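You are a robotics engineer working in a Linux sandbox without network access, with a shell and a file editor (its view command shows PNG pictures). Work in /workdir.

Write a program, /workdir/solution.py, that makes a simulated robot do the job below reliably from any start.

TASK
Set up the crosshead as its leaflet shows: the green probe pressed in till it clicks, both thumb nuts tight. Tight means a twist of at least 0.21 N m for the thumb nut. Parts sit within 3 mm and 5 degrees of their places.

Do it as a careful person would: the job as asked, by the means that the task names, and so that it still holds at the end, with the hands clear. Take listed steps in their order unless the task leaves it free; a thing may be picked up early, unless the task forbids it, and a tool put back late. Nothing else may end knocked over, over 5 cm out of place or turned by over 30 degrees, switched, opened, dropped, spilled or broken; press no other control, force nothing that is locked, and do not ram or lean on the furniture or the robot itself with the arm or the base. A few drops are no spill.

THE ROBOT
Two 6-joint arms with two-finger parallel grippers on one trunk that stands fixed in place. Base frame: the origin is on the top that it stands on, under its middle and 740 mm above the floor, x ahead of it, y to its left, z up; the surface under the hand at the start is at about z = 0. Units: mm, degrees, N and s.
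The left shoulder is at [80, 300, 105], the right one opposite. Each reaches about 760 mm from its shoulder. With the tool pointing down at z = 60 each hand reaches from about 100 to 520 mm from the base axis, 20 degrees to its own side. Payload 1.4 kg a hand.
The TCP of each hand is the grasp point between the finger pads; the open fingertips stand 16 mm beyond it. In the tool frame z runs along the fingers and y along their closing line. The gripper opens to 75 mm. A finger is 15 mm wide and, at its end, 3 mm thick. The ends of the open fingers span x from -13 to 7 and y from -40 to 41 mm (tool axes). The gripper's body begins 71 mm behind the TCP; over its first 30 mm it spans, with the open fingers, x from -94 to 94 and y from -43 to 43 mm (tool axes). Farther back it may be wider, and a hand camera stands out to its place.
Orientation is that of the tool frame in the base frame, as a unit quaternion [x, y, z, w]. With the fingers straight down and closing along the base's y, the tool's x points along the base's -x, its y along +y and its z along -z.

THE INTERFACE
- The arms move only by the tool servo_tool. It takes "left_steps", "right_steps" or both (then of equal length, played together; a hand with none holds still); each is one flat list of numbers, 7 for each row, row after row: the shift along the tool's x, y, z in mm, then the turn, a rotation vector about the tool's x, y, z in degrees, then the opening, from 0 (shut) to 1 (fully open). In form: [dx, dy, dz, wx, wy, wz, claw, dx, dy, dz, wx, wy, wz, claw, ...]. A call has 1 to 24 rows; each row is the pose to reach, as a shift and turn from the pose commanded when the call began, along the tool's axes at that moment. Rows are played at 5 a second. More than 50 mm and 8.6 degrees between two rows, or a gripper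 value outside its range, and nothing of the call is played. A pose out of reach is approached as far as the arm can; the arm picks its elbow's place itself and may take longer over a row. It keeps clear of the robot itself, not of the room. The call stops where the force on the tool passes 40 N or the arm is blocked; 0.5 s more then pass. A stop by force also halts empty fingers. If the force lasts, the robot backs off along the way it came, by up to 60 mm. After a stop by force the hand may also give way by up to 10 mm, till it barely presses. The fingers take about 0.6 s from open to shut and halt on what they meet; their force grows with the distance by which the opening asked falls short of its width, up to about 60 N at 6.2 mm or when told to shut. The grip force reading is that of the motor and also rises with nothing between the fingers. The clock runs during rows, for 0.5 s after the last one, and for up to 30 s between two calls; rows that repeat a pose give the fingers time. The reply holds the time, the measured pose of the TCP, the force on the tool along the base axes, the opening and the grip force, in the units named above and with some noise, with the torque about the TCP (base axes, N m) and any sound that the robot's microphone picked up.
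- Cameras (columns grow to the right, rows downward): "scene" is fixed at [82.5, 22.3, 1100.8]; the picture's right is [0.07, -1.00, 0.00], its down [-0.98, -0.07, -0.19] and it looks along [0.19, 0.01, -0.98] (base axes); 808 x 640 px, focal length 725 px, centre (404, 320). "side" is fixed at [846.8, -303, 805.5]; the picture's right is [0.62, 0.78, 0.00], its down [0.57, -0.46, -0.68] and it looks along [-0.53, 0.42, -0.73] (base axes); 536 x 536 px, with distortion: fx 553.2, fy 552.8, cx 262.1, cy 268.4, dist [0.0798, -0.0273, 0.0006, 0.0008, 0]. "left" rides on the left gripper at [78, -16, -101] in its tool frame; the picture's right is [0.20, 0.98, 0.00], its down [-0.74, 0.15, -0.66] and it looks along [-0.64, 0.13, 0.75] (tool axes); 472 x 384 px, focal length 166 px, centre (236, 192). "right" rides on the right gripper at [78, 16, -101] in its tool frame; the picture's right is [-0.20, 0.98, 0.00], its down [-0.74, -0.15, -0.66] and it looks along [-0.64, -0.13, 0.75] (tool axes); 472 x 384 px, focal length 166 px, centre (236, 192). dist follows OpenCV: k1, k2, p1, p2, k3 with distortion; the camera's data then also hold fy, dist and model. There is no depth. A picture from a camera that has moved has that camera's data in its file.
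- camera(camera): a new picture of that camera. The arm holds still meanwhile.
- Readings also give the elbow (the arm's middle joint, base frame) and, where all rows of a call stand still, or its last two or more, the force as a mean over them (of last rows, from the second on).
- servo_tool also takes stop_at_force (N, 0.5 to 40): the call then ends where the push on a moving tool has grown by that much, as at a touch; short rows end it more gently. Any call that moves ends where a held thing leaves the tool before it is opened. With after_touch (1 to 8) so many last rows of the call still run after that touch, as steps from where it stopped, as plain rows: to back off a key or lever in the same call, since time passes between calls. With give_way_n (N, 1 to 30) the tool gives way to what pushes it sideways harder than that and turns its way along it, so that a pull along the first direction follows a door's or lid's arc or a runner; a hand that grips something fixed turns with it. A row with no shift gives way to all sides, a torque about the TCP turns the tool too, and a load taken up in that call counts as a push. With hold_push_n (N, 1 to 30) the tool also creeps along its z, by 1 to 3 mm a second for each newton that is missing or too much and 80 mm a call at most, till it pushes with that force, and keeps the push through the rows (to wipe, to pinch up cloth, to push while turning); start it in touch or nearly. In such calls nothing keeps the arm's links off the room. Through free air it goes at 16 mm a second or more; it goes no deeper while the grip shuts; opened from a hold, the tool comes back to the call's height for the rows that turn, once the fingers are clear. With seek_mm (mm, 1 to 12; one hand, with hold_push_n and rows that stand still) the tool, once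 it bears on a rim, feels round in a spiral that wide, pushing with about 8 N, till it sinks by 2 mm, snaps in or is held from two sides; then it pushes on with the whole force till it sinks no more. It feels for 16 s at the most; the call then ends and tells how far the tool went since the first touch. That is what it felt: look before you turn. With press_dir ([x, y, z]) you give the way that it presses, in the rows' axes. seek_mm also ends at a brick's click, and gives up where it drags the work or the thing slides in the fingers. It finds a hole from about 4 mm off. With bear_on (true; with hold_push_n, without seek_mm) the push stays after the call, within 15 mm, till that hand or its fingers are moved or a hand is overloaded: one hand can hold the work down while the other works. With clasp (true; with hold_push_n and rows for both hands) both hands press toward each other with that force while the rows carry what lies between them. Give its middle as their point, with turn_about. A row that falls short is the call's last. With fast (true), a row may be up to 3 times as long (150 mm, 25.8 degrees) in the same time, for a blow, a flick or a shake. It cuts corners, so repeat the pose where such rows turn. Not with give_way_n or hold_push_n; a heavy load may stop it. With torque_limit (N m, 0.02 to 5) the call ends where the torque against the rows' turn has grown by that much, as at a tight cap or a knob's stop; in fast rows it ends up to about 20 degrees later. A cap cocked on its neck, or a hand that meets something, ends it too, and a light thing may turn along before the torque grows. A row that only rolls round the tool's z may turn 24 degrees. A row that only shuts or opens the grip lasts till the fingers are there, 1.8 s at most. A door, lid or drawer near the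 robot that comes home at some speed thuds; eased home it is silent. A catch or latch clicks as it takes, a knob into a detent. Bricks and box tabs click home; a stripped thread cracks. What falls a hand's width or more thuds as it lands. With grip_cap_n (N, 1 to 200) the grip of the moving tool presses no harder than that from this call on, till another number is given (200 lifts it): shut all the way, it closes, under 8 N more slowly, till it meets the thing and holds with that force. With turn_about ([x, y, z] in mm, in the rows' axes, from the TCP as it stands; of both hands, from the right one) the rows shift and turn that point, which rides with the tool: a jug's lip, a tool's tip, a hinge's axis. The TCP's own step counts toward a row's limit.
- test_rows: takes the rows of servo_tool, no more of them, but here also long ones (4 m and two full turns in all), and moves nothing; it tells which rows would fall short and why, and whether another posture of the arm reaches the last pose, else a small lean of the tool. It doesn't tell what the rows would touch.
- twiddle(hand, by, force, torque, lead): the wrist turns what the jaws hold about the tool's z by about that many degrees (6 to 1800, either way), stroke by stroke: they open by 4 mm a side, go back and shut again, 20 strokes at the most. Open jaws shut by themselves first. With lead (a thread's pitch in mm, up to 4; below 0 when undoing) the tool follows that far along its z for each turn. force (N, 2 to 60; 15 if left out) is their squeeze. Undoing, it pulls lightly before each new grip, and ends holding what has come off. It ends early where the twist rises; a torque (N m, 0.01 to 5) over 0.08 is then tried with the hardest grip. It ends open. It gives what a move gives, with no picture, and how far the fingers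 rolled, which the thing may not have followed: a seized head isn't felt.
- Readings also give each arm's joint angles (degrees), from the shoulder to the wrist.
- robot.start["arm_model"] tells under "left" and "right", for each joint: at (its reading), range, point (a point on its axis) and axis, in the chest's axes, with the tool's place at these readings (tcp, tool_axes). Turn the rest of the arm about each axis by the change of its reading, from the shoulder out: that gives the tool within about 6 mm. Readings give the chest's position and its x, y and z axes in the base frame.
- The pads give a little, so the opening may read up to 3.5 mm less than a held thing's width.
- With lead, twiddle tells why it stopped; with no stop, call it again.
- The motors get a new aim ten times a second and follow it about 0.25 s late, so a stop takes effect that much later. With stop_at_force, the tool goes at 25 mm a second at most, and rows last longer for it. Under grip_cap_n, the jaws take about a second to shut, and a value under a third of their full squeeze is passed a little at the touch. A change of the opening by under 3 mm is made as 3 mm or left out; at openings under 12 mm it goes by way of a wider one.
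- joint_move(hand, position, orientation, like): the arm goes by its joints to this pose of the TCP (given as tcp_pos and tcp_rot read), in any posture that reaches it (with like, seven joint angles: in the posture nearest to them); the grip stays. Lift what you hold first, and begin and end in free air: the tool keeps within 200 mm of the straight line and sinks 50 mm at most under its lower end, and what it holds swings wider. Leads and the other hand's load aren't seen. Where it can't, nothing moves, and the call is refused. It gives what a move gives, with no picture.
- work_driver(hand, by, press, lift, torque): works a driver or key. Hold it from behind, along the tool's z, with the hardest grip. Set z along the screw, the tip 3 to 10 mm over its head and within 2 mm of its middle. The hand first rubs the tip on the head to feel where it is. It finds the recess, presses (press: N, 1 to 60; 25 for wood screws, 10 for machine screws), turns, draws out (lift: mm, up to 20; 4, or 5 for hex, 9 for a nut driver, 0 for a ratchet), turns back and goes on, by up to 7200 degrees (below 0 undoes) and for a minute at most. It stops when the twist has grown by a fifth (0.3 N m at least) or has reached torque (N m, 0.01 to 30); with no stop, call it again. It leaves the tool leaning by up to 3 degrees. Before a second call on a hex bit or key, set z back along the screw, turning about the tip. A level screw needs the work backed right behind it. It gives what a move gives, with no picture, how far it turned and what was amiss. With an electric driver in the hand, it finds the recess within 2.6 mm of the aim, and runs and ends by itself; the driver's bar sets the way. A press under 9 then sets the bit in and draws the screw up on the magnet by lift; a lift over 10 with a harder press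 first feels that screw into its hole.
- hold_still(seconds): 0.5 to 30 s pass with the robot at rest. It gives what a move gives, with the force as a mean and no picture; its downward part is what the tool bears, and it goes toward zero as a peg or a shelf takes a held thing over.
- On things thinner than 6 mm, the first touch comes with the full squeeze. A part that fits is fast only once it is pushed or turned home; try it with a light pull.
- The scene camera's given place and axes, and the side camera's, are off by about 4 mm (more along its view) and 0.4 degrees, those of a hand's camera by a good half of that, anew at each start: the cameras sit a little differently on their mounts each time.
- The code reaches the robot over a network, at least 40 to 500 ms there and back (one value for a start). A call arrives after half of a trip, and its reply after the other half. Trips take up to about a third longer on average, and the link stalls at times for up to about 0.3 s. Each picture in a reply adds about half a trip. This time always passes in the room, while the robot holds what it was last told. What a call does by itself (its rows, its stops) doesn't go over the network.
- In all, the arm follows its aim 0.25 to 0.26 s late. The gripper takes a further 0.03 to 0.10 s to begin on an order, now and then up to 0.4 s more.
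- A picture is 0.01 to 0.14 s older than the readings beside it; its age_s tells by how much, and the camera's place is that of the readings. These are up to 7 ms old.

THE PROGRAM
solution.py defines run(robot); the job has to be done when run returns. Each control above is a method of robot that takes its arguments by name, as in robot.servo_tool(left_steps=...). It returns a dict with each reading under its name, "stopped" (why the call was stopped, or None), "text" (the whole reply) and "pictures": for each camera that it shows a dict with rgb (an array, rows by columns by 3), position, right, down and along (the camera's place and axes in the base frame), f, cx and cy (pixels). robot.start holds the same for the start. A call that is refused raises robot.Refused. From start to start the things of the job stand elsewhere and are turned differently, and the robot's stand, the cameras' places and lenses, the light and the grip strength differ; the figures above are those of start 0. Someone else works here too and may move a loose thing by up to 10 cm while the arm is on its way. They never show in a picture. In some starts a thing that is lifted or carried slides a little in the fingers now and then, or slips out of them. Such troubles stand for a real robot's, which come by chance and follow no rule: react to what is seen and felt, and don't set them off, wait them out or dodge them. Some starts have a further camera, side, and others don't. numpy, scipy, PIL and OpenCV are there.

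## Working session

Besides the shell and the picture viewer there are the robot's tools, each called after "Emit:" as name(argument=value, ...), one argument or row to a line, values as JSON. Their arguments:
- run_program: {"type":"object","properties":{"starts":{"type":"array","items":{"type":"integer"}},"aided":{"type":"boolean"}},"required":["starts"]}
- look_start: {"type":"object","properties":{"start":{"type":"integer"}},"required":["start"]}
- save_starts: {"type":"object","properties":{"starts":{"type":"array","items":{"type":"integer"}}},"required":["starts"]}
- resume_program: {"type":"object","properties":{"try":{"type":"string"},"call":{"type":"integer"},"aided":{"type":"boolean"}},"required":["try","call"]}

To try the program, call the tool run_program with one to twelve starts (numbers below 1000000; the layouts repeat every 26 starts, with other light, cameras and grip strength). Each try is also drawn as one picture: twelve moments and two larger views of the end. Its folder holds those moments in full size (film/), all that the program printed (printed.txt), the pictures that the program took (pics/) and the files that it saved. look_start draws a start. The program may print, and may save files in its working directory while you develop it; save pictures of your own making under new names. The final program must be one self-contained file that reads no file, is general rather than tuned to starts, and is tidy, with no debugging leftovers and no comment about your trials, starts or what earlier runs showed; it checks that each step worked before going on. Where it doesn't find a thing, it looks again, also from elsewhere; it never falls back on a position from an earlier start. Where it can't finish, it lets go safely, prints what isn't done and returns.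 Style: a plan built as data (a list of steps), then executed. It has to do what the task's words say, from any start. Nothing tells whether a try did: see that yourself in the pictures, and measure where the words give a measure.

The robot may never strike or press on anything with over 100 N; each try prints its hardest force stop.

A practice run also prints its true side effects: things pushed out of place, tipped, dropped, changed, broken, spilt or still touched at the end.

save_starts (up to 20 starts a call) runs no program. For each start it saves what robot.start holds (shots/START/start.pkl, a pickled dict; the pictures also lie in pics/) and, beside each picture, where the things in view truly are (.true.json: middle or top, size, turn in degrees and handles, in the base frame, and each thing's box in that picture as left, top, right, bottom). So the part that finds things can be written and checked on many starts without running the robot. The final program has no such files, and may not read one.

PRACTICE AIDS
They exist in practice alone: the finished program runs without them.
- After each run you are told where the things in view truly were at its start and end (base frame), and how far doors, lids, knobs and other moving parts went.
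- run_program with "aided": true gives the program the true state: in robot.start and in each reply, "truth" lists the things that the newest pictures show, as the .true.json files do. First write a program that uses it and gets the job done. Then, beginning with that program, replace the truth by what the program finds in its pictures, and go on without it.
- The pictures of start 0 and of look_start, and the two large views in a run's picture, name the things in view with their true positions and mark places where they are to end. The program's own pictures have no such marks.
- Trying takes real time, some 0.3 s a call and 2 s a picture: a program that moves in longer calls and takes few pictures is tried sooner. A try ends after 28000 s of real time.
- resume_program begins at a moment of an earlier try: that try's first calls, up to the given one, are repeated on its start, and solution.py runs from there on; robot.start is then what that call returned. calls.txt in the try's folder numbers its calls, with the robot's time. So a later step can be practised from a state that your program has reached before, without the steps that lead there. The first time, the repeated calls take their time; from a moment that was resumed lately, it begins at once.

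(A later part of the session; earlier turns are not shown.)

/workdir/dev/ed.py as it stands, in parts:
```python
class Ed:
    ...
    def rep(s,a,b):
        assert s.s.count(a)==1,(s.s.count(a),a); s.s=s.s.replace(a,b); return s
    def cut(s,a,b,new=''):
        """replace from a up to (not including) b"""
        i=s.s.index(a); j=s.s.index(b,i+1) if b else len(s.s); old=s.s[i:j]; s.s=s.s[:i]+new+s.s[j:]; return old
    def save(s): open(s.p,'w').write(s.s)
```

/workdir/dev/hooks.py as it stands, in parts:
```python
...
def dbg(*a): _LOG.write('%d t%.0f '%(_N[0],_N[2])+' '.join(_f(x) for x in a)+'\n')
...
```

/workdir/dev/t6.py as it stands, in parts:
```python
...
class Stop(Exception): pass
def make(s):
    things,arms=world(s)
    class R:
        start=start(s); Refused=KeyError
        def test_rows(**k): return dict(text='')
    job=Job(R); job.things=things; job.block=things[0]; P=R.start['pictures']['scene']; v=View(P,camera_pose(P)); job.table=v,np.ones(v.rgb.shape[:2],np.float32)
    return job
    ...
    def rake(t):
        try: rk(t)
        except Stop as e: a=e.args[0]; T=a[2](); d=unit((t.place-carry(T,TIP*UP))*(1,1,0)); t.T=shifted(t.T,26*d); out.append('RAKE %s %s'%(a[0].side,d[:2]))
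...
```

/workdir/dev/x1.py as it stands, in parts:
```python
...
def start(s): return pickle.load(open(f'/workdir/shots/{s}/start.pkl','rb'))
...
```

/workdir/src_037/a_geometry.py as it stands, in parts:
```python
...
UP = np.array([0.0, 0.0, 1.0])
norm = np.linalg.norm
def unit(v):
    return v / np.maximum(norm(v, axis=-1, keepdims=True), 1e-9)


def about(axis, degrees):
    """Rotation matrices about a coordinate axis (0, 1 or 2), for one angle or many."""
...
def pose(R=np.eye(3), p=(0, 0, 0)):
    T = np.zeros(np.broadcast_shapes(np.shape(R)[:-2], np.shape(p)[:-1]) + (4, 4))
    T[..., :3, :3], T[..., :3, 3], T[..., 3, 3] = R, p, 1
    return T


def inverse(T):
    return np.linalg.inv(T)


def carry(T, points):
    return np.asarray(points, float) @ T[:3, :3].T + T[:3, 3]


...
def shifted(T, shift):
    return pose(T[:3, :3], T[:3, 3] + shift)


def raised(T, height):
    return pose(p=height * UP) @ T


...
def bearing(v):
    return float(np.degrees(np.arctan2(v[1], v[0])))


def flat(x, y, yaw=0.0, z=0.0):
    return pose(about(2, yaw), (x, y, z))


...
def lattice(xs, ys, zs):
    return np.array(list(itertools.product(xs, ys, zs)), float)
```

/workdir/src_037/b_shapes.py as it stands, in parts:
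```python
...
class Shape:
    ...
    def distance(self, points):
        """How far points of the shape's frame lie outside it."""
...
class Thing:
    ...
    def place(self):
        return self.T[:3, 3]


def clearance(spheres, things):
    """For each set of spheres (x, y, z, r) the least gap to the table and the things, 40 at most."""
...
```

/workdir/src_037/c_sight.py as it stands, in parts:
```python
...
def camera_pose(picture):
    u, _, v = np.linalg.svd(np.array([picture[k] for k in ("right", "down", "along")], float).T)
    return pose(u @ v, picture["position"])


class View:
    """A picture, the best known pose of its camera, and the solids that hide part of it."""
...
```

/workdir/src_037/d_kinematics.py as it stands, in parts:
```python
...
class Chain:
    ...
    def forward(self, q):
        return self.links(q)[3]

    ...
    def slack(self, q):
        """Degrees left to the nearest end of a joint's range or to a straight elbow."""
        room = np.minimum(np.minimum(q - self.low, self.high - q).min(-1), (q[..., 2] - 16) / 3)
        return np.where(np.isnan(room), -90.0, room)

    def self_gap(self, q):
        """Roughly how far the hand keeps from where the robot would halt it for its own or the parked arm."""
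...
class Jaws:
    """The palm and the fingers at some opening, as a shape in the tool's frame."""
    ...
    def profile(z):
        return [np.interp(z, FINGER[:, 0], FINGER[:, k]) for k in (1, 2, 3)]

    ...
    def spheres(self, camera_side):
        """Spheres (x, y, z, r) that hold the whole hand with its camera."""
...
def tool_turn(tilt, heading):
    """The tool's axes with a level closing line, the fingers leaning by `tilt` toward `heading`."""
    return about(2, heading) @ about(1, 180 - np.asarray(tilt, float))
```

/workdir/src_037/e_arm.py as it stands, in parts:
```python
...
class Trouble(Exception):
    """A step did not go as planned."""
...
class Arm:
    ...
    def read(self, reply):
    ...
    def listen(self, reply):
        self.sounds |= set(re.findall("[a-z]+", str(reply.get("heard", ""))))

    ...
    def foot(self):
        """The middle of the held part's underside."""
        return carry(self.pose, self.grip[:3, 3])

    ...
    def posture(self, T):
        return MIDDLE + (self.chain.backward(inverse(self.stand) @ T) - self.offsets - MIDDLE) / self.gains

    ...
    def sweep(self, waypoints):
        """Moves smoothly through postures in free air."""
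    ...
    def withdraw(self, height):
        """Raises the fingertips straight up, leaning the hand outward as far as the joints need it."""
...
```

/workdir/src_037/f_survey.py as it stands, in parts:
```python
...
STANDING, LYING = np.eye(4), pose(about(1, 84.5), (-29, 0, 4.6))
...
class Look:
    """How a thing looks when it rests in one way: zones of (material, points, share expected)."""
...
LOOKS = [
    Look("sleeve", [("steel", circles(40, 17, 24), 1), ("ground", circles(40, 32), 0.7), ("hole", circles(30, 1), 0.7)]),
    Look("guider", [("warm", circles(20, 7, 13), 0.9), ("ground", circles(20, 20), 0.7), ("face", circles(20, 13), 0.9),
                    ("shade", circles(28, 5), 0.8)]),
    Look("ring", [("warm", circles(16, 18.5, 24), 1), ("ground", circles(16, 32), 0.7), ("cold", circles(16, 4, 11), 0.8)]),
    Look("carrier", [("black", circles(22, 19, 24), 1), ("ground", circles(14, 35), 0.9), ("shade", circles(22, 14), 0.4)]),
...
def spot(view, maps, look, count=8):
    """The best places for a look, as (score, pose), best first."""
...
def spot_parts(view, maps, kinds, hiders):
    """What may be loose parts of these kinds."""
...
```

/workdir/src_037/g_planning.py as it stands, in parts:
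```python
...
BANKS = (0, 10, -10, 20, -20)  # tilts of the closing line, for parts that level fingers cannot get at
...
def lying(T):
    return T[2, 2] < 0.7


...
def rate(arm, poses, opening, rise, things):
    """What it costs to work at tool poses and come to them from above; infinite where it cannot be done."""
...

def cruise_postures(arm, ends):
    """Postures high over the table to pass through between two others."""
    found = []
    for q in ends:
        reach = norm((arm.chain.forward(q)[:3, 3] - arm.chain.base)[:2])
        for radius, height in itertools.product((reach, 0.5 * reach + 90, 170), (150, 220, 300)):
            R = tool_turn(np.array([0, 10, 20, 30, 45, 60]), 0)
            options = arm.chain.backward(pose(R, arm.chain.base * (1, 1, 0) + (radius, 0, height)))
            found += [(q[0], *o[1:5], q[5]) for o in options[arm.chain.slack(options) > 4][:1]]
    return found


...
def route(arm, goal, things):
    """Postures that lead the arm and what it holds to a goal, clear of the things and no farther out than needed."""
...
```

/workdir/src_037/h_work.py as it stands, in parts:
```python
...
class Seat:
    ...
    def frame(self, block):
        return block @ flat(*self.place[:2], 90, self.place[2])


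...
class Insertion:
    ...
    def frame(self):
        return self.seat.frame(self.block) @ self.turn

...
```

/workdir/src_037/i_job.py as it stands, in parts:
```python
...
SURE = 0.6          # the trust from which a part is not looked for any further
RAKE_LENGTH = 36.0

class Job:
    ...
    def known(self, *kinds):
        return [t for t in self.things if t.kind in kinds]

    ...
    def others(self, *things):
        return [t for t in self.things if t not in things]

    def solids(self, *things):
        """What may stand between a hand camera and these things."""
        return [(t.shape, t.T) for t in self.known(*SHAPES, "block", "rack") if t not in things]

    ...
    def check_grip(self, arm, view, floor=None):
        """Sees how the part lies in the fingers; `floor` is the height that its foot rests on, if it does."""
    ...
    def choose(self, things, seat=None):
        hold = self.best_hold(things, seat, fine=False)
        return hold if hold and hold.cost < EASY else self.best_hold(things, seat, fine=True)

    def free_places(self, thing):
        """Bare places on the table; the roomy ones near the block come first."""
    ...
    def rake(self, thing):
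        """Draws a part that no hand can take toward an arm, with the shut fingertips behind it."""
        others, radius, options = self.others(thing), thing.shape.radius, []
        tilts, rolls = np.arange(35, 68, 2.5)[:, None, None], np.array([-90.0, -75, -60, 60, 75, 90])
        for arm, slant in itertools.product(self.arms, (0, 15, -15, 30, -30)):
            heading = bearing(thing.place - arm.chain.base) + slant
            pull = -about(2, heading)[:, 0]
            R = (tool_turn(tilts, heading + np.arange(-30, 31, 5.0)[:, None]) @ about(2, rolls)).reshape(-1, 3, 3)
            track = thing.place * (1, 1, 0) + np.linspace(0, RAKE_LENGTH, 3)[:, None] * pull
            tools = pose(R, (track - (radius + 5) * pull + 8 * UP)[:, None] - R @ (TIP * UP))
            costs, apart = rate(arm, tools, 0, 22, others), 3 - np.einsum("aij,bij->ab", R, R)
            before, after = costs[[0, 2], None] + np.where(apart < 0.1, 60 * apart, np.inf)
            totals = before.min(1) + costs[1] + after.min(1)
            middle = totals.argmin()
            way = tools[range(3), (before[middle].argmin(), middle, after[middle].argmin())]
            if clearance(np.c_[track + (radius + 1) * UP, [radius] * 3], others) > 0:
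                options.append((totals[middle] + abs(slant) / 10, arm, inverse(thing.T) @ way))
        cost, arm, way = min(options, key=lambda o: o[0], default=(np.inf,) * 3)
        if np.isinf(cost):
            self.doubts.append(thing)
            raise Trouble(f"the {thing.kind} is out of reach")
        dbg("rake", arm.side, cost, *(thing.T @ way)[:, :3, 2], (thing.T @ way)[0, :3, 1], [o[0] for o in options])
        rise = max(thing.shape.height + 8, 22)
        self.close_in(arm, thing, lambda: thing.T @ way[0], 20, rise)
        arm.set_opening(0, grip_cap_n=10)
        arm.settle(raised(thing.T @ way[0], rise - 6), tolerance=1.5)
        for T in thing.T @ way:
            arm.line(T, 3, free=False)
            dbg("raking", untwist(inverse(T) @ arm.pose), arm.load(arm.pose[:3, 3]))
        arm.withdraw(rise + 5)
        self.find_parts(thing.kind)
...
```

View /workdir/tmp/a.png

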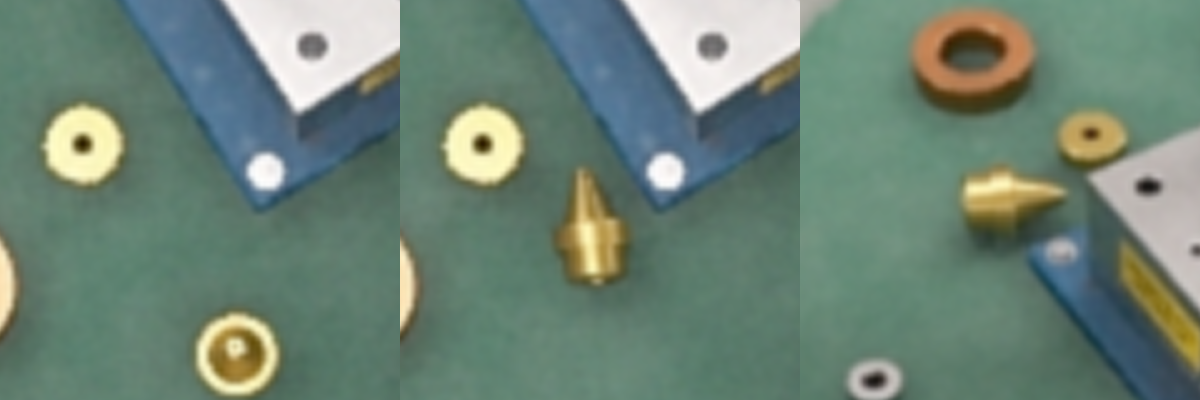

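```bash
cd /workdir/dev; cat > /tmp/e.py <<'E'
from ed import Ed
e=Ed('e_')
e.rep('''        self.mount = self.given_mount = inverse(self.pose) @ camera_pose(robot.start["pictures"][side])
''','''        camera = camera_pose(robot.start["pictures"][side])
        self.mount = self.given_mount = inverse(self.pose) @ camera
        self.eye = carry(inverse(self.chain.forward(self.q)), camera[:3, 3])
''')
e.rep('''        if np.isnan(aims).any():
            raise Trouble(f"the {self.side} arm does not reach there")
        aims = self.paced(np.clip(aims,''','''        aims = self.paced(np.clip(self.reachable(aims),''')
e.rep('''    def paced(self, aims, pace):''','''    def reachable(self, postures):
        if np.isnan(postures).any():
            raise Trouble(f"the {self.side} arm does not reach there")
        return postures

    def paced(self, aims, pace):''')
e.rep('''np.diff([self.q, *postures], axis=0), postures):''','''np.diff([self.q, *self.reachable(postures)], axis=0), postures):''')
e.rep('''        reply = self.robot.camera(camera=self.side)
        self.listen(reply)
        return View(reply["pictures"][self.side], self.pose @ self.mount, [(Jaws(self.width), self.pose)])
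''','''        """A view from the hand's camera, taken anew if the arm had not yet come to rest."""
        for _ in range(3):
            reply = self.robot.camera(camera=self.side)
            picture = reply["pictures"][self.side]
            self.listen(reply)
            if norm(carry(self.chain.forward(self.q), self.eye) - picture["position"]) < 2.5:
                break
            dbg("unsteady", carry(self.chain.forward(self.q), self.eye) - picture["position"])
            self.read(self.robot.hold_still(seconds=0.5))
        return View(picture, self.pose @ self.mount, [(Jaws(self.width), self.pose)])
''')
e.rep('shifted(T, 4 * (inward - UP))','shifted(T, 7 * inward - 4 * UP)')
e.save()

e=Ed('g_')
e.rep('''        self.costs += 30 * np.abs(stands[:, 2, 1])
''','''        self.costs += 30 * np.abs(stands[:, 2, 1])
        self.gaps = arm.chain.self_gap(arm.posture(self.tools))
''')
e.rep('''None if the robot refuses it, and then it is struck out."""''','''None if the robot refuses it, and then the like of it are struck out."""''')
e.rep('''        self.costs[grip, best] = np.inf
        return None''','''        self.costs[grip, best] = np.inf
        if self.gaps[grip, best] < 25:
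            self.costs += 4 * (self.gaps < self.gaps[grip, best] + 2)
        return None''')
e.rep('then the like of it are struck out','then it is struck out and its like cost more')
e.save()

e=Ed('h_')
e.cut('PECKS = [','CLICKS =','''PECKS = [(0, 0), (0, 0), (1.3, 0), (-1.3, 0), (0, 1.1), (0, -1.1), (2.6, 0), (-2.6, 0), (0, 0),
         (1.3, 1.1), (-1.3, -1.1), (1.3, -1.1), (-1.3, 1.1), (4, 0), (-4, 0)]
''')
e.rep('shallow, gauged = seat.entry - seat.rest < 4, False','shallow, rim = seat.entry - seat.rest < 4, -np.inf')
e.rep('sank = gauged and self.foot[2] < seat.entry - 0.4','sank = self.foot[2] < rim - 1.1')
e.rep('''            gauged = abs(self.foot[2] - seat.entry) < 5
            job.check_grip(arm, view, self.frame[2, 3] + seat.entry + 0.7 if gauged else None)
            gauged &= abs(self.foot[2] - seat.entry - 0.7) < 0.3
''','''            on_rim = abs(self.foot[2] - seat.entry) < 5
            job.check_grip(arm, view, self.frame[2, 3] + seat.entry + 0.7 if on_rim else None)
            rim = self.foot[2] if on_rim and abs(self.foot[2] - seat.entry) < 3 else -np.inf
''')
e.save()

e=Ed('f_')
e.rep('''STANDING, LYING = np.eye(4), pose(about(1, 84.5), (-29, 0, 4.6))
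LEANING = pose(about(1, 36))
''','''STANDING, LEANING = np.eye(4), pose(about(1, 36))
LYING = {"heater": pose(about(1, 84.5), (-29, 0, 4.6)), "guider": pose(about(1, 90), (-20, 0, 14.8)),
         "probe": pose(about(1, 90), (-23, 0, 6.8))}
''')
e.rep('''0.9)], LYING, range(0, 360, 8), 2),
]
''','''0.9)], LYING["heater"], range(0, 360, 8), 2),
]
FALLEN_LOOKS = [
    Look("guider", [("warm", lattice([-9], (-7, 7), (4, 12, 19)), 1), ("warm", lattice([-4], [0], (26, 31, 36)), 0.9),
                    ("ground", lattice([0], (-20, 20), (4, 15)), 0.8), ("ground", lattice([0], (-12, 12), (34, 42)), 0.9),
                    ("ground", lattice([0], (-6, 6), (-8, 50)), 0.8)], LYING["guider"], range(0, 360, 8), 2),
    Look("probe", [("green", lattice([-4], (-3, 3), (28, 35, 42)), 0.9), ("solid", lattice([-2], [0], (6, 12, 18)), 0.5),
                   ("ground", lattice([0], (-12, 12), (8, 28, 42)), 0.9), ("ground", lattice([0], (-3, 3), (-6, 53)), 0.9)],
         LYING["probe"], range(0, 360, 8), 2),
]
''')
e.rep('''def spot_parts(view, maps, kinds, hiders):
    """What may be loose parts of these kinds."""
    for look in LOOKS:''','''def spot_parts(view, maps, looks, hiders):
    """What may be loose parts of these looks."""
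    for look in looks:''')
e.rep('spot(view, maps, look, 14) if look.kind in kinds else ():','spot(view, maps, look, 14):')
e.rep('next(look for look in LOOKS if look.kind','next(look for look in LOOKS + FALLEN_LOOKS if look.kind')
e.save()

e=Ed('i_')
e.rep('self.block, self.table, self.doubts = None, None, []','self.block, self.table, self.doubts, self.handled = None, None, [], set()')
e.rep('''        """What may be loose parts in a view."""
''','''        """What may be loose parts in a view. A part that a hand has been at may have fallen over."""
        looks = [look for look in LOOKS + [look for look in FALLEN_LOOKS if look.kind in self.handled] if look.kind in kinds]
''')
e.rep('spot_parts(view, maps, kinds, self.solids())','spot_parts(view, maps, looks, self.solids())')
e.rep('''        stance = inverse(thing.T) @ hold.take
''','''        stance = inverse(thing.T) @ hold.take
        self.handled.add(thing.kind)
''')
e.rep('arm.sweep(route(arm, goal, things))','arm.sweep(route(arm, arm.reachable(goal), things))')
e.rep('''        seen = inverse(view.T) @ fit.T
        arm.calibrate''','''        seen, agreement = inverse(view.T) @ fit.T, fit.agreement
        arm.calibrate''')
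e.rep('''        thing.T, thing.trust = raised(fit.T''','''        if fit.agreement < 0.45 * agreement:
            arm.sightings.pop()
            raise Trouble(f"the {thing.kind} does not show as it should")
        thing.T, thing.trust = raised(fit.T''')
e.rep('''places = thing.place[None] if thing.kind == "probe" else self.free_places(thing)''','''places = thing.place[None] if thing.kind == "probe" and not lying(thing.T) else self.free_places(thing)''')
e.rep('''        banked, sides = lattice(BANKS[:3], BANKS, [0]), [LYING, LYING @ flat(0, 0, 180)]
        choices = [([STANDING], 0 * banked[:1]), ([STANDING], banked)]
        if thing.kind == "heater":
            choices[1:] = (sides, 0 * banked[:1]), (sides, banked)
''','''        banked = lattice(BANKS[:3], BANKS, [0])
        choices = [([STANDING], 0 * banked[:1]), ([STANDING], banked)]
        if thing.kind == "heater" or lying(thing.T):
            sides = [LYING[thing.kind], LYING[thing.kind] @ flat(0, 0, 180)]
            choices[thing.kind != "probe":] = (sides, 0 * banked[:1]), (sides, banked)
''')
e.rep('''        except Trouble:
            if arm.held or norm(arm.foot - seat.frame(self.block.T)[:3, 3]) > seat.rise + 15:
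                raise
''','''        except Trouble:
            if norm(arm.foot - seat.frame(self.block.T)[:3, 3]) > seat.rise + 15 or not self.stays_behind(arm):
                raise
''')
e.rep('''    def fit(self, seat):''','''    def stays_behind(self, arm):
        """Draws a part back from its seat; returns whether it has left the fingers there instead."""
        if arm.held:
            arm.failures.append(arm.pose)
            with contextlib.suppress(Trouble):
                arm.withdraw(20)
        return not arm.held

    def fit(self, seat):''')
e.save()
E
PYTHONPATH=. python /tmp/e.py; cat ed.py; cat t6.py; grep -h "sighted" ../runs/03[57]*/log.txt | awk '{print $NF}' | sort -n | head -12 | tr '\n' ' '
```

```text
class Ed:
    def __init__(s,n):
        import glob; s.p=glob.glob('/workdir/src/%s*.py'%n)[0]; s.s=open(s.p).read()
    def rep(s,a,b):
        assert s.s.count(a)==1,(s.s.count(a),a); s.s=s.s.replace(a,b); return s
    def cut(s,a,b,new=''):
        """replace from a up to (not including) b"""
        i=s.s.index(a); j=s.s.index(b,i+1) if b else len(s.s); old=s.s[i:j]; s.s=s.s[:i]+new+s.s[j:]; return old
    def save(s): open(s.p,'w').write(s.s)
from fake import *
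import sys
class Stop(Exception): pass
def make(s):
    things,arms=world(s)
    class R:
        start=start(s); Refused=KeyError
        def test_rows(**k): return dict(text='')
    job=Job(R); job.things=things; job.block=things[0]; P=R.start['pictures']['scene']; v=View(P,camera_pose(P)); job.table=v,np.ones(v.rgb.shape[:2],np.float32)
    return job
if __name__=='__main__':
  for s in map(int,sys.argv[1:]):
    job=make(s); out=[]; t0=time.time()
    def desc(h): return '%s%d%s(%d)'%(h.arm.side[0].upper(),round(np.degrees(np.arctan2(h.grip[0,2],-h.grip[2,2]))),'' if abs(carry(h.grip,TIP*UP)[0])<5 else '*',h.cost)
    def take(h): out.append('RELAY '+h.thing.kind+desc(h)); h.arm.held,h.arm.grip=h.thing,inverse(h.grip)
    def stop(*a): raise Stop(a)
    job.take=take; job.travel=stop; job.close_in=stop; sd=job.set_down; rk=job.rake
    def set_down(arm,seat):
        try: sd(arm,seat)
        except Stop: out.append('to%s'%arm.held.place.round()); arm.held=None
    def rake(t):
        try: rk(t)
        except Stop as e: a=e.args[0]; T=a[2](); d=unit((t.place-carry(T,TIP*UP))*(1,1,0)); t.T=shifted(t.T,26*d); out.append('RAKE %s %s'%(a[0].side,d[:2]))
    job.set_down=set_down; job.rake=rake
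    for step in PLAN:
        if step.action is not Job.fit: continue
        seat=step.arguments[0]
        try: h=job.reach_for(seat)
        except Trouble as e: out.append('!!%s'%e); continue
        if h.cost>12: out.append(seat.kind[:3]+':'+desc(h))
        h.thing.T=seat.frame(job.block.T); h.thing.fixed=True; job.seated[seat]=h.thing
    for n in NUTS:
        try: a,t,f,l=job.strokes(n); out.append('%s%d/%d'%(a.side[0],t,f-l))
        except (Trouble,KeyError) as e: out.append('!!%s'%e)
    print(s,'%ds'%(time.time()-t0),*out,flush=True)
0.16 0.23 0.41 0.49 0.53 0.54 0.54 0.56 0.57 0.58 0.59 0.60 
```

```bash
cd /workdir/dev; cat > /tmp/e.py <<'E'
from ed import Ed
e=Ed('g_')
e.rep('''def cruise_postures(''','''def behind(thing, R, push):
    """The tool's poses, of some turns, in which the shut fingers meet a part from behind with their side.

    Turns in which their sloping underside would ride up over the part are left out.
    """
    fingers = Jaws(0).spheres(1)[-90:]
    centres, radii = fingers[:, :3] @ np.swapaxes(R, 1, 2), fingers[:, 3]
    lift = 2.5 - (centres[..., 2] - radii).min(1)
    low = centres[..., 2] + lift[:, None] < min(carry(thing.T, thing.shape.hull)[:, 2].max() - 3, 12)
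    lead = np.where(low, centres @ push + radii, -np.inf).argmax(1)
    ray = carry(thing.T, thing.shape.middle) * (1, 1, 0) + 7 * UP - np.arange(70, 0, -0.5)[:, None] * push
    back = ray[np.argmax(thing.shape.distance(carry(inverse(thing.T), ray)) < 0)]
    places = np.c_[(back - radii[lead, None] * push - centres[range(len(R)), lead])[:, :2], lift]
    gaps = thing.shape.distance(carry(inverse(thing.T), centres + places[:, None])) - radii
    return pose(R, places)[(gaps + 3 * low).min(1) > 1]


def cruise_postures(''')
e.save()
e=Ed('i_')
e.rep('''        if arm.held:
            arm.failures.append(arm.pose)
            with''','''        if arm.held:
            with''')
e.cut('''        others, radius, options = self.others(thing), thing.shape.radius, []''','''        cost, arm, way = min(options''','''        others, radius, options = self.others(thing), thing.shape.radius, []
        tilts, rolls = np.arange(30, 68, 2.5)[:, None, None], np.array([-105.0, -90, -75, -60, -45, 45, 60, 75, 90, 105])
        for arm, slant in itertools.product(self.arms, range(-60, 61, 15)):
            heading = bearing(thing.place - arm.chain.base)
            push = -about(2, heading + slant)[:, 0]
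            R = (tool_turn(tilts, heading + np.arange(-60, 61, 5.0)[:, None]) @ about(2, rolls)).reshape(-1, 3, 3)
            track = np.linspace(-5, RAKE_LENGTH, 3)[:, None] * push
            tools = pose(p=track[:, None]) @ behind(thing, R, push)
            costs = rate(arm, tools, 0, 22, others)
            able = np.isfinite(costs).any(0)
            if not able.any() or clearance(np.c_[thing.place + track + (radius + 1) * UP, [radius] * 3], others) < 0:
                continue
            tools, costs = tools[:, able], costs[:, able]
            apart = 3 - np.einsum("aij,bij->ab", tools[0, :, :3, :3], tools[0, :, :3, :3])
            before, after = costs[[0, 2], None] + np.where(apart < 0.1, 60 * apart, np.inf)
            totals = before.min(1) + costs[1] + after.min(1)
            middle = totals.argmin()
            way = tools[range(3), (before[middle].argmin(), middle, after[middle].argmin())]
            options.append((totals[middle] / np.cos(np.radians(slant)), arm, inverse(thing.T) @ way))
            dbg("option", arm.side, slant, totals[middle], able.sum(), way[1, :3, 2], way[1, :3, 1])
''')
e.rep("RAKE_LENGTH = 36.0","RAKE_LENGTH = 30.0")
e.save()
E
PYTHONPATH=. python /tmp/e.py; cat > /tmp/t.py <<'E'
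import sys; sys.path.insert(0,'/workdir/dev')
import t6, lib
from t6 import *
def show(*a):
    if a[0] in('option','rake'): print('  ',*[np.round(x,2) if isinstance(x,(float,np.ndarray)) else x for x in a][:7])
lib.dbg=show
for s,kind in ((6,'nut'),(19,'nut'),(14,'plate')):
    job=make(s)
    def stop(*a): raise Stop(a)
    job.close_in=stop
    for t in job.known(kind):
        if job.choose([t]): continue
        print(s,kind,t.place,bearing(t.T[:,0]),[norm((t.place-a.chain.base)[:2]).round() for a in job.arms]); T0=t.T
        for a in job.arms:
          for d in range(0,60,5):
            t.T=shifted(T0,d*unit((a.chain.base-T0[:3,3])*(1,1,0))); h=job.choose([t])
            if h: print('  needs',a.side,d,h.cost); break
        t.T=T0; t0=time.time()
        try: job.rake(t)
        except Stop: pass
        except Trouble as e: print(e)
        print(time.time()-t0)
E
python /tmp/t.py
```

```text
6 nut [ 759. -179.    0.] -142.0 [np.float64(847.0), np.float64(709.0)]
the nut is out of reach
1.082723617553711
19 nut [682.  22.   0.] -31.0 [np.float64(681.0), np.float64(700.0)]
  needs right 25 18.150969033055496
the nut is out of reach
1.5842974185943604
```

```bash
cd /workdir/dev; cat > /tmp/t.py <<'E'
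import sys; sys.path.insert(0,'/workdir/dev')
import t6, lib
from t6 import *
for s,kind,side in ((6,'nut',1),(19,'nut',0)):
    job=make(s); arm=job.arms[side]
    thing=max(job.known(kind),key=lambda t:t.place[0]); others=job.others(thing)
    print([(t.kind,t.place.round()) for t in others if norm(t.place-thing.place)<250])
    tilts, rolls = np.arange(30, 68, 2.5)[:, None, None], np.array([-105.0, -90, -75, -60, -45, 45, 60, 75, 90, 105])
    for slant in range(-75,76,15):
        heading = bearing(thing.place - arm.chain.base)
        push = -about(2, heading + slant)[:, 0]
        R = (tool_turn(tilts, heading + np.arange(-60, 61, 5.0)[:, None]) @ about(2, rolls)).reshape(-1, 3, 3)
        track = np.linspace(-5, RAKE_LENGTH, 3)[:, None] * push
        b=behind(thing, R, push); tools = pose(p=track[:, None]) @ b
        sl=arm.chain.slack(arm.posture(tools))
        c0=rate(arm, tools, 0, 22, []); c=rate(arm, tools, 0, 22, others)
        print(s,slant,len(R),len(b),(sl>2).sum(1),np.isfinite(c0).sum(1),np.isfinite(c).sum(1))
E
python /tmp/t.py
```

```text
[('rack', array([ 610., -228.,    0.])), ('heater', array([ 660., -359.,    0.])), ('nut', array([ 719., -416.,    0.])), ('probe', array([ 548., -166.,   22.])), ('leaflet', array([563., -27.,   0.]))]
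6 -75 4000 411 [61 65 68] [0 0 0] [0 0 0]
6 -60 4000 309 [59 64 66] [0 0 0] [0 0 0]
6 -45 4000 161 [56 64 67] [0 0 0] [0 0 0]
6 -30 4000 150 [55 63 68] [0 0 0] [0 0 0]
6 -15 4000 150 [55 63 69] [0 0 0] [0 0 0]
6 0 4000 150 [55 63 70] [0 0 0] [0 0 0]
6 15 4000 150 [54 63 70] [0 0 0] [0 0 0]
6 30 4000 150 [55 63 68] [0 0 0] [0 0 0]
6 45 4000 161 [57 63 68] [0 0 0] [0 0 0]
6 60 4000 257 [59 64 66] [0 0 0] [0 0 0]
6 75 4000 415 [62 65 67] [0 0 0] [0 0 0]
[('rack', array([470.,   7.,   0.])), ('heater', array([ 499., -130.,    0.])), ('nut', array([565., -14.,   0.])), ('probe', array([470.,  95.,  22.]))]
19 -75 4000 411 [79 90 99] [1 4 8] [0 0 0]
19 -60 4000 309 [70 74 76] [0 0 0] [0 0 0]
19 -45 4000 161 [68 74 78] [0 0 0] [0 0 0]
19 -30 4000 150 [68 74 78] [0 0 0] [0 0 0]
19 -15 4000 150 [68 74 78] [0 0 0] [0 0 0]
19 0 4000 150 [67 73 79] [0 0 0] [0 0 0]
19 15 4000 150 [66 74 79] [0 0 0] [0 0 0]
19 30 4000 150 [67 73 77] [0 0 0] [0 0 0]
19 45 4000 161 [69 74 77] [0 0 0] [0 0 0]
19 60 4000 311 [69 73 76] [0 0 0] [0 0 0]
19 75 4000 415 [ 79  90 100] [ 2  6 11] [0 0 0]
```

```bash
cd /workdir/dev; cat > /tmp/e.py <<'E'
from ed import Ed
e=Ed('g_')
e.rep('''centres + places[:, None])) - radii
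    return pose(R, places)[(gaps + 3 * low).min(1) > 1]''','''centres + places[:, None] - 3 * UP)) - radii
    return pose(R, places)[gaps.min(1) > -1.5]''')
e.save()
E
PYTHONPATH=. python /tmp/e.py; python /tmp/t.py
```

```text
[('rack', array([ 610., -228.,    0.])), ('heater', array([ 660., -359.,    0.])), ('nut', array([ 719., -416.,    0.])), ('probe', array([ 548., -166.,   22.])), ('leaflet', array([563., -27.,   0.]))]
6 -75 4000 1048 [ 99 122 151] [14 27 42] [0 0 1]
6 -60 4000 807 [54 65 83] [0 2 7] [0 0 0]
6 -45 4000 492 [48 54 56] [0 0 0] [0 0 0]
6 -30 4000 264 [47 53 57] [0 0 0] [0 0 0]
6 -15 4000 156 [45 53 59] [0 0 0] [0 0 0]
6 0 4000 124 [45 53 60] [0 0 0] [0 0 0]
6 15 4000 157 [45 53 60] [0 0 0] [0 0 0]
6 30 4000 337 [47 53 57] [0 0 0] [0 0 0]
6 45 4000 495 [48 54 58] [0 0 0] [0 0 0]
6 60 4000 731 [54 60 71] [0 0 2] [0 0 0]
6 75 4000 1056 [101 123 151] [ 8 18 30] [0 0 0]
[('rack', array([470.,   7.,   0.])), ('heater', array([ 499., -130.,    0.])), ('nut', array([565., -14.,   0.])), ('probe', array([470.,  95.,  22.]))]
19 -75 4000 1048 [205 243 277] [ 54  77 101] [0 0 0]
19 -60 4000 807 [ 95 126 160] [10 20 37] [0 0 0]
19 -45 4000 492 [58 62 69] [0 0 0] [0 0 0]
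19 -30 4000 264 [58 63 67] [0 0 0] [0 0 0]
19 -15 4000 126 [58 64 69] [0 0 0] [0 0 0]
19 0 4000 124 [57 63 69] [0 0 0] [0 0 0]
19 15 4000 127 [57 64 69] [0 0 0] [0 0 0]
19 30 4000 337 [57 62 66] [0 0 0] [0 0 0]
19 45 4000 495 [58 63 69] [0 0 0] [0 0 0]
19 60 4000 812 [ 95 126 161] [13 28 51] [0 0 0]
19 75 4000 1056 [206 244 279] [ 74 100 125] [0 0 0]
```

```bash
cd /workdir; grep -E "rak(e|ing)|TRUTH thumb|sighted nut" runs/037_start110/log.txt | cut -c1-170 | sed -n 1,34p
```

```text
406 t595 sighted nut [ 713.19 -415.32   -0.39] [ 712.59 -414.93   -0.01] 0.92
408 t597 sighted nut [ 713.87 -415.51   -0.36] [ 712.73 -415.02   -0.01] 0.89
415 t604 TRUTH thumb nut [ 720. -416.   24.] 8
419 t611 TRUTH thumb nut [ 257. -297.   27.] 4
429 t624 TRUTH thumb nut [ 256. -295.    7.] 0
429 t624 sighted nut [ 254.22 -293.39    1.73] [ 254.24 -294.16    0.01] 0.98
431 t626 sighted nut [ 254.23 -292.71    1.09] [ 254.88 -293.5     0.03] 1.00
437 t633 TRUTH thumb nut [ 255. -295.   29.] 0
439 t637 TRUTH thumb nut [ 323. -148.  170.] 0
441 t639 TRUTH thumb nut [ 324. -148.  160.] 0
446 t644 TRUTH thumb nut [ 321. -144.  157.] 1
452 t650 TRUTH thumb nut [ 324. -147.  154.] 0
520 t784 TRUTH thumb nut [ 324. -147.  148.] 0
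520 t784 rake right 21.41 [ 0.86  0.22 -0.46] [ 0.82  0.07 -0.57] [ 0.77 -0.   -0.64] [0.26 0.58 0.77] [inf inf inf 22.35 24.96 21.41 46.48]
522 t791 sighted nut [ 758.98 -180.54   -2.93] [ 754.98 -179.48   -0.02] 0.85
528 t802 raking [-3.8   6.86 -2.48 -0.57 -0.35 -0.19] [ 1.69  0.19 -2.05  0.18 -0.23  0.08]
529 t804 raking [-6.24  8.76 -1.49 -1.67 -0.9   0.13] [-2.39  0.6  -0.08 -0.08 -0.08 -0.26]
530 t806 raking [-4.26  6.92 -1.3  -1.43 -0.51  0.27] [-1.75  0.69  0.05 -0.12 -0.02 -0.24]
535 t820 TRUTH thumb nut [ 757. -172.    7.] 0
535 t820 rake right 21.64 [ 0.87  0.24 -0.42] [ 0.83  0.15 -0.54] [ 0.76  0.07 -0.64] [0.22 0.58 0.78] [21.64 26.48 35.98]
539 t835 sighted nut [ 753.91 -169.55   -1.28] [ 752.05 -169.12   -0.02] 0.75
543 t844 raking [-4.57  6.06 -1.46 -1.03 -0.62 -0.13] [ 2.74  1.02 -1.22 -0.03  0.21  0.01]
544 t846 raking [-6.02  9.29 -0.21 -1.91 -0.96  0.12] [-4.81  0.22  0.41 -0.11 -0.28 -0.39]
545 t848 raking [-0.82  5.6  -0.22 -1.09 -0.22 -0.18] [-2.37  0.07  0.51 -0.05 -0.15 -0.23]
551 t863 rake right 21.86 [ 0.86  0.23 -0.46] [ 0.79  0.22 -0.57] [ 0.76  0.07 -0.64] [0.25 0.59 0.77] [21.86 26.73 inf]
555 t880 sighted nut [ 750.61 -168.82    0.74] [ 751.83 -169.17   -0.  ] 0.53
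567 t906 rake right 38.68 [ 0.86  0.23 -0.46] [ 0.81  0.14 -0.57] [ 0.73  0.07 -0.68] [0.26 0.59 0.77] [38.68 44.02 inf]
571 t922 sighted nut [ 753.35 -172.98   -2.2 ] [ 749.93 -171.67   -0.01] 0.57
577 t933 raking [-3.    5.82 -1.52 -0.68 -0.54 -0.11] [ 2.52 -0.39 -1.35  0.12  0.12  0.27]
578 t935 raking [-1.32 10.94 -0.63 -1.71 -0.42 -0.08] [-4.82 -0.7   0.09  0.03 -0.54 -0.29]
579 t938 raking [ 1.63  5.83 -2.28 -0.79  0.36 -0.06] [-0.46  0.05 -0.68 -0.04 -0.19 -0.14]
585 t953 TRUTH thumb nut [ 753. -175.    7.] 0
585 t953 rake right 37.74 [ 0.86  0.23 -0.46] [ 0.81  0.14 -0.57] [ 0.74  0.   -0.68] [0.26 0.59 0.77] [37.74 43.12 inf]
589 t969 sighted nut [ 747.75 -171.66    0.64] [ 748.61 -171.88    0.  ] 0.80
```

```bash
cd /workdir/dev; cat > /tmp/t.py <<'E'
import sys; sys.path.insert(0,'/workdir/dev')
import t6, lib
from t6 import *
zs=np.arange(16,-45,-1.0); b,f,t=Jaws.profile(zs)
edge=np.vstack([np.c_[x,s*t,zs] for x in (b,f) for s in (1,-1)])
for s,kind,side in ((6,'nut',1),(19,'nut',0),(19,'nut',1)):
    job=make(s); arm=job.arms[side]
    thing=max(job.known(kind),key=lambda t:t.place[0]); others=job.others(thing)
    heading = bearing(thing.place - arm.chain.base); out=about(2,heading)[:,0]
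    G=lattice(np.arange(30,68,2.5),np.arange(-45,46,5.),np.arange(-120,121,7.5))
    R=tool_turn(G[:,0],heading+G[:,1])@about(2,G[:,2])
    P=edge@np.swapaxes(R,1,2); low=P[range(len(R)),P[...,2].argmin(1)]; Q=P-low[:,None]
    ok=np.abs(np.einsum('nij,ni->nj',R,low)[:,2]-16)<1
    run=np.where(Q[...,2]<8,-Q@out,0).max(1); ramp_=np.degrees(np.arctan2(8,run))
    for beyond in (22,0):
      tools=pose(R,thing.place+beyond*out+(4 if beyond else 14)*UP-low)
      for name,th in (('free',[]),('things',others)):
        c=rate(arm,tools,0,15,th); c[~ok]=np.inf; i=np.nonzero(np.isfinite(c))[0]; i=i[np.argsort(-ramp_[i])]
        print(s,side,beyond,name,len(i),[(*G[k].tolist(),round(ramp_[k]),round(c[k])) for k in i[:4]])
E
python /tmp/t.py; grep -h -E " rake |TRUTH thumb nut \[ ?[67]..\. .* 7\.\]" ../runs/03[2-5]_start{6,19}/log.txt | cut -c1-130 | head -30
```

```text
6 1 22 free 455 [(52.5, -20.0, 82.5, 22, 6), (52.5, 20.0, -82.5, 22, 6), (52.5, -15.0, 82.5, 22, 6), (52.5, 15.0, -82.5, 22, 6)]
6 1 22 things 9 [(60.0, 5.0, 60.0, 14, 13), (60.0, 5.0, 67.5, 13, 12), (62.5, 5.0, 52.5, 12, 11), (62.5, 10.0, 60.0, 10, 8)]
6 1 0 free 1348 [(47.5, -15.0, 82.5, 28, 5), (47.5, 15.0, -82.5, 28, 5), (47.5, -10.0, 82.5, 27, 6), (47.5, 10.0, -82.5, 27, 6)]
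6 1 0 things 74 [(50.0, -10.0, 75.0, 24, 8), (50.0, -10.0, 67.5, 24, 10), (50.0, -5.0, 75.0, 24, 9), (57.5, 0.0, 22.5, 23, 11)]
19 0 22 free 1150 [(45.0, 10.0, -82.5, 31, 7), (45.0, -10.0, 82.5, 31, 7), (45.0, -15.0, 82.5, 31, 6), (45.0, 15.0, -82.5, 31, 6)]
19 0 22 things 0 []
19 0 0 free 2463 [(50.0, 0.0, 0.0, 37, 6), (50.0, 5.0, 0.0, 37, 7), (40.0, -10.0, 82.5, 36, 7), (40.0, 10.0, -82.5, 36, 7)]
19 0 0 things 0 []
19 1 22 free 651 [(50.0, 15.0, -82.5, 25, 6), (50.0, -15.0, 82.5, 25, 6), (50.0, -10.0, 82.5, 24, 7), (50.0, 10.0, -82.5, 24, 7)]
19 1 22 things 160 [(52.5, 30.0, -75.0, 24, 11), (52.5, 25.0, -75.0, 23, 14), (50.0, 25.0, -82.5, 22, 16), (55.0, 35.0, -75.0, 22, 7)]
19 1 0 free 1675 [(45.0, -10.0, 82.5, 31, 6), (45.0, 10.0, -82.5, 31, 6), (45.0, 15.0, -82.5, 31, 5), (45.0, -15.0, 82.5, 31, 5)]
19 1 0 things 751 [(45.0, -10.0, 82.5, 31, 14), (45.0, 0.0, 90.0, 30, 7), (47.5, 30.0, -75.0, 30, 6), (47.5, 25.0, -75.0, 29, 9)]
574 t930 rake right 6.29 [ 0.79  0.41 -0.46] [ 0.79  0.41 -0.46] [ 0.79  0.41 -0.46] [0.13 0.63 0.77] [inf inf inf inf inf 6.29 7.
591 t985 TRUTH thumb nut [678.  20.   7.] 0
591 t985 rake right 6.43 [ 0.77  0.4  -0.5 ] [ 0.77  0.4  -0.5 ] [ 0.75  0.39 -0.54] [0.15 0.64 0.75] [inf inf inf inf inf 6.43 7.
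608 t1040 TRUTH thumb nut [666.  15.   7.] 0
```

```bash
cd /workdir; grep -c " rake " runs/03[2-7]*/log.txt | grep -v ":0"; grep -E " rake |raking|TRUTH .*plate|hold plate" runs/037_start118/log.txt | cut -c1-150 | head -20; grep STATE runs/037_start110/log.txt | sed -n 20,24p; cat dev/e5.py | head -30
```

```text
runs/032_start19/log.txt:2
runs/034_start1/log.txt:1
runs/034_start10/log.txt:2
runs/034_start16/log.txt:2
runs/034_start17/log.txt:2
runs/035_start14/log.txt:1
runs/037_start106/log.txt:3
runs/037_start110/log.txt:13
runs/037_start118/log.txt:1
runs/037_start123/log.txt:1
365 t686 rake left 6.94 [-0.02 -0.64 -0.77] [-0.02 -0.61 -0.79] [-0.02 -0.57 -0.82] [ 0.52  0.65 -0.56] [6.94 17.92 7.81 25.12 9.90 12.88 15.31 18.24 
376 t723 raking [ 0.25 -0.17  0.63  0.1  -0.09 -0.21] [-0.14 -0.74 -0.34  0.13 -0.   -0.04]
377 t726 raking [ 0.94  0.9   2.98  0.2  -0.15  0.16] [-0.39  0.5   1.6   0.31 -0.11  0.01]
378 t728 raking [-1.09 -0.89  3.67  0.45 -0.38  0.27] [-1.17  2.57  1.36 -0.16 -0.25  0.18]
385 t744 hold plate left 25.91 tilt -22 [-40.33   0.     4.87] 39 bank -0.00
399 t774 TRUTH clamp plate [ 186. -222.   16.] 2
403 t783 TRUTH clamp plate [204.  -9.  27.] 2
412 t795 hold plate right 7.21 tilt 15 [-0.32  0.    3.42] 0 -45 bank 0.00
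417 t812 TRUTH clamp plate [201.  -9.   5.] 0
425 t824 TRUTH clamp plate [199. -14.  18.] 2
428 t830 TRUTH clamp plate [ 352. -178.  165.] 1
430 t832 TRUTH clamp plate [ 353. -178.  159.] 1
438 t844 TRUTH clamp plate [ 353. -177.  126.] 1
404 t590 STATE 19 call 404
456 t654 STATE 20 call 456
520 t784 STATE 21 call 520
816 t1481 STATE 22 call 816
881 t1610 STATE 23 call 881
def devrun(robot):
    job=_load(robot,'/workdir/runs/032_start21/state_22.pkl')
    def nuts():
        r=robot.camera(camera='scene'); r2=robot.camera(camera=arm.side)
        return [(t['name'][:7],t['centre'],t['yaw'],t['tilt']) for t in r2['truth'] if 'nut' in t['name'] or 'plate' in t['name']]
    for seat,limit in ((NUTS[1],0.5),(NUTS[0],0.72),(NUTS[1],0.72),(NUTS[0],0.72)):
        w=job.straddle(seat); arm=w.arm; total=0; done=False
        dbg('NUT',nuts())
        for k in range(6):
            w.regrip(200); n=0; high=0
            while w.heading>w.last+5:
                b=w.heading
                if w.twist<0.22 and n>0 and seat is NUTS[1] and limit==0.5: w.swing(b-5,2.5)
                elif arm.bear(w.place,0,0.85,rows=2): break
                total+=b-w.heading; n+=1
                dbg('T %.0f %.1f w%.1f L%.2f r%.2f'%(total,b-w.heading,arm.width,w.twist,arm.reply[arm.side+'_wrist_torque'][2]))
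                if n%15==0: dbg('NUT',nuts())
                high=high+1 if w.twist>limit else 0
                if high==4: done=True; break
            arm.bear(w.place)
            if done: break
            w.first=w.heading+45*((w.middle*2-w.last-w.heading)//45)
        w.leave(); dbg('NUT',nuts())
    job.clear_way()
```

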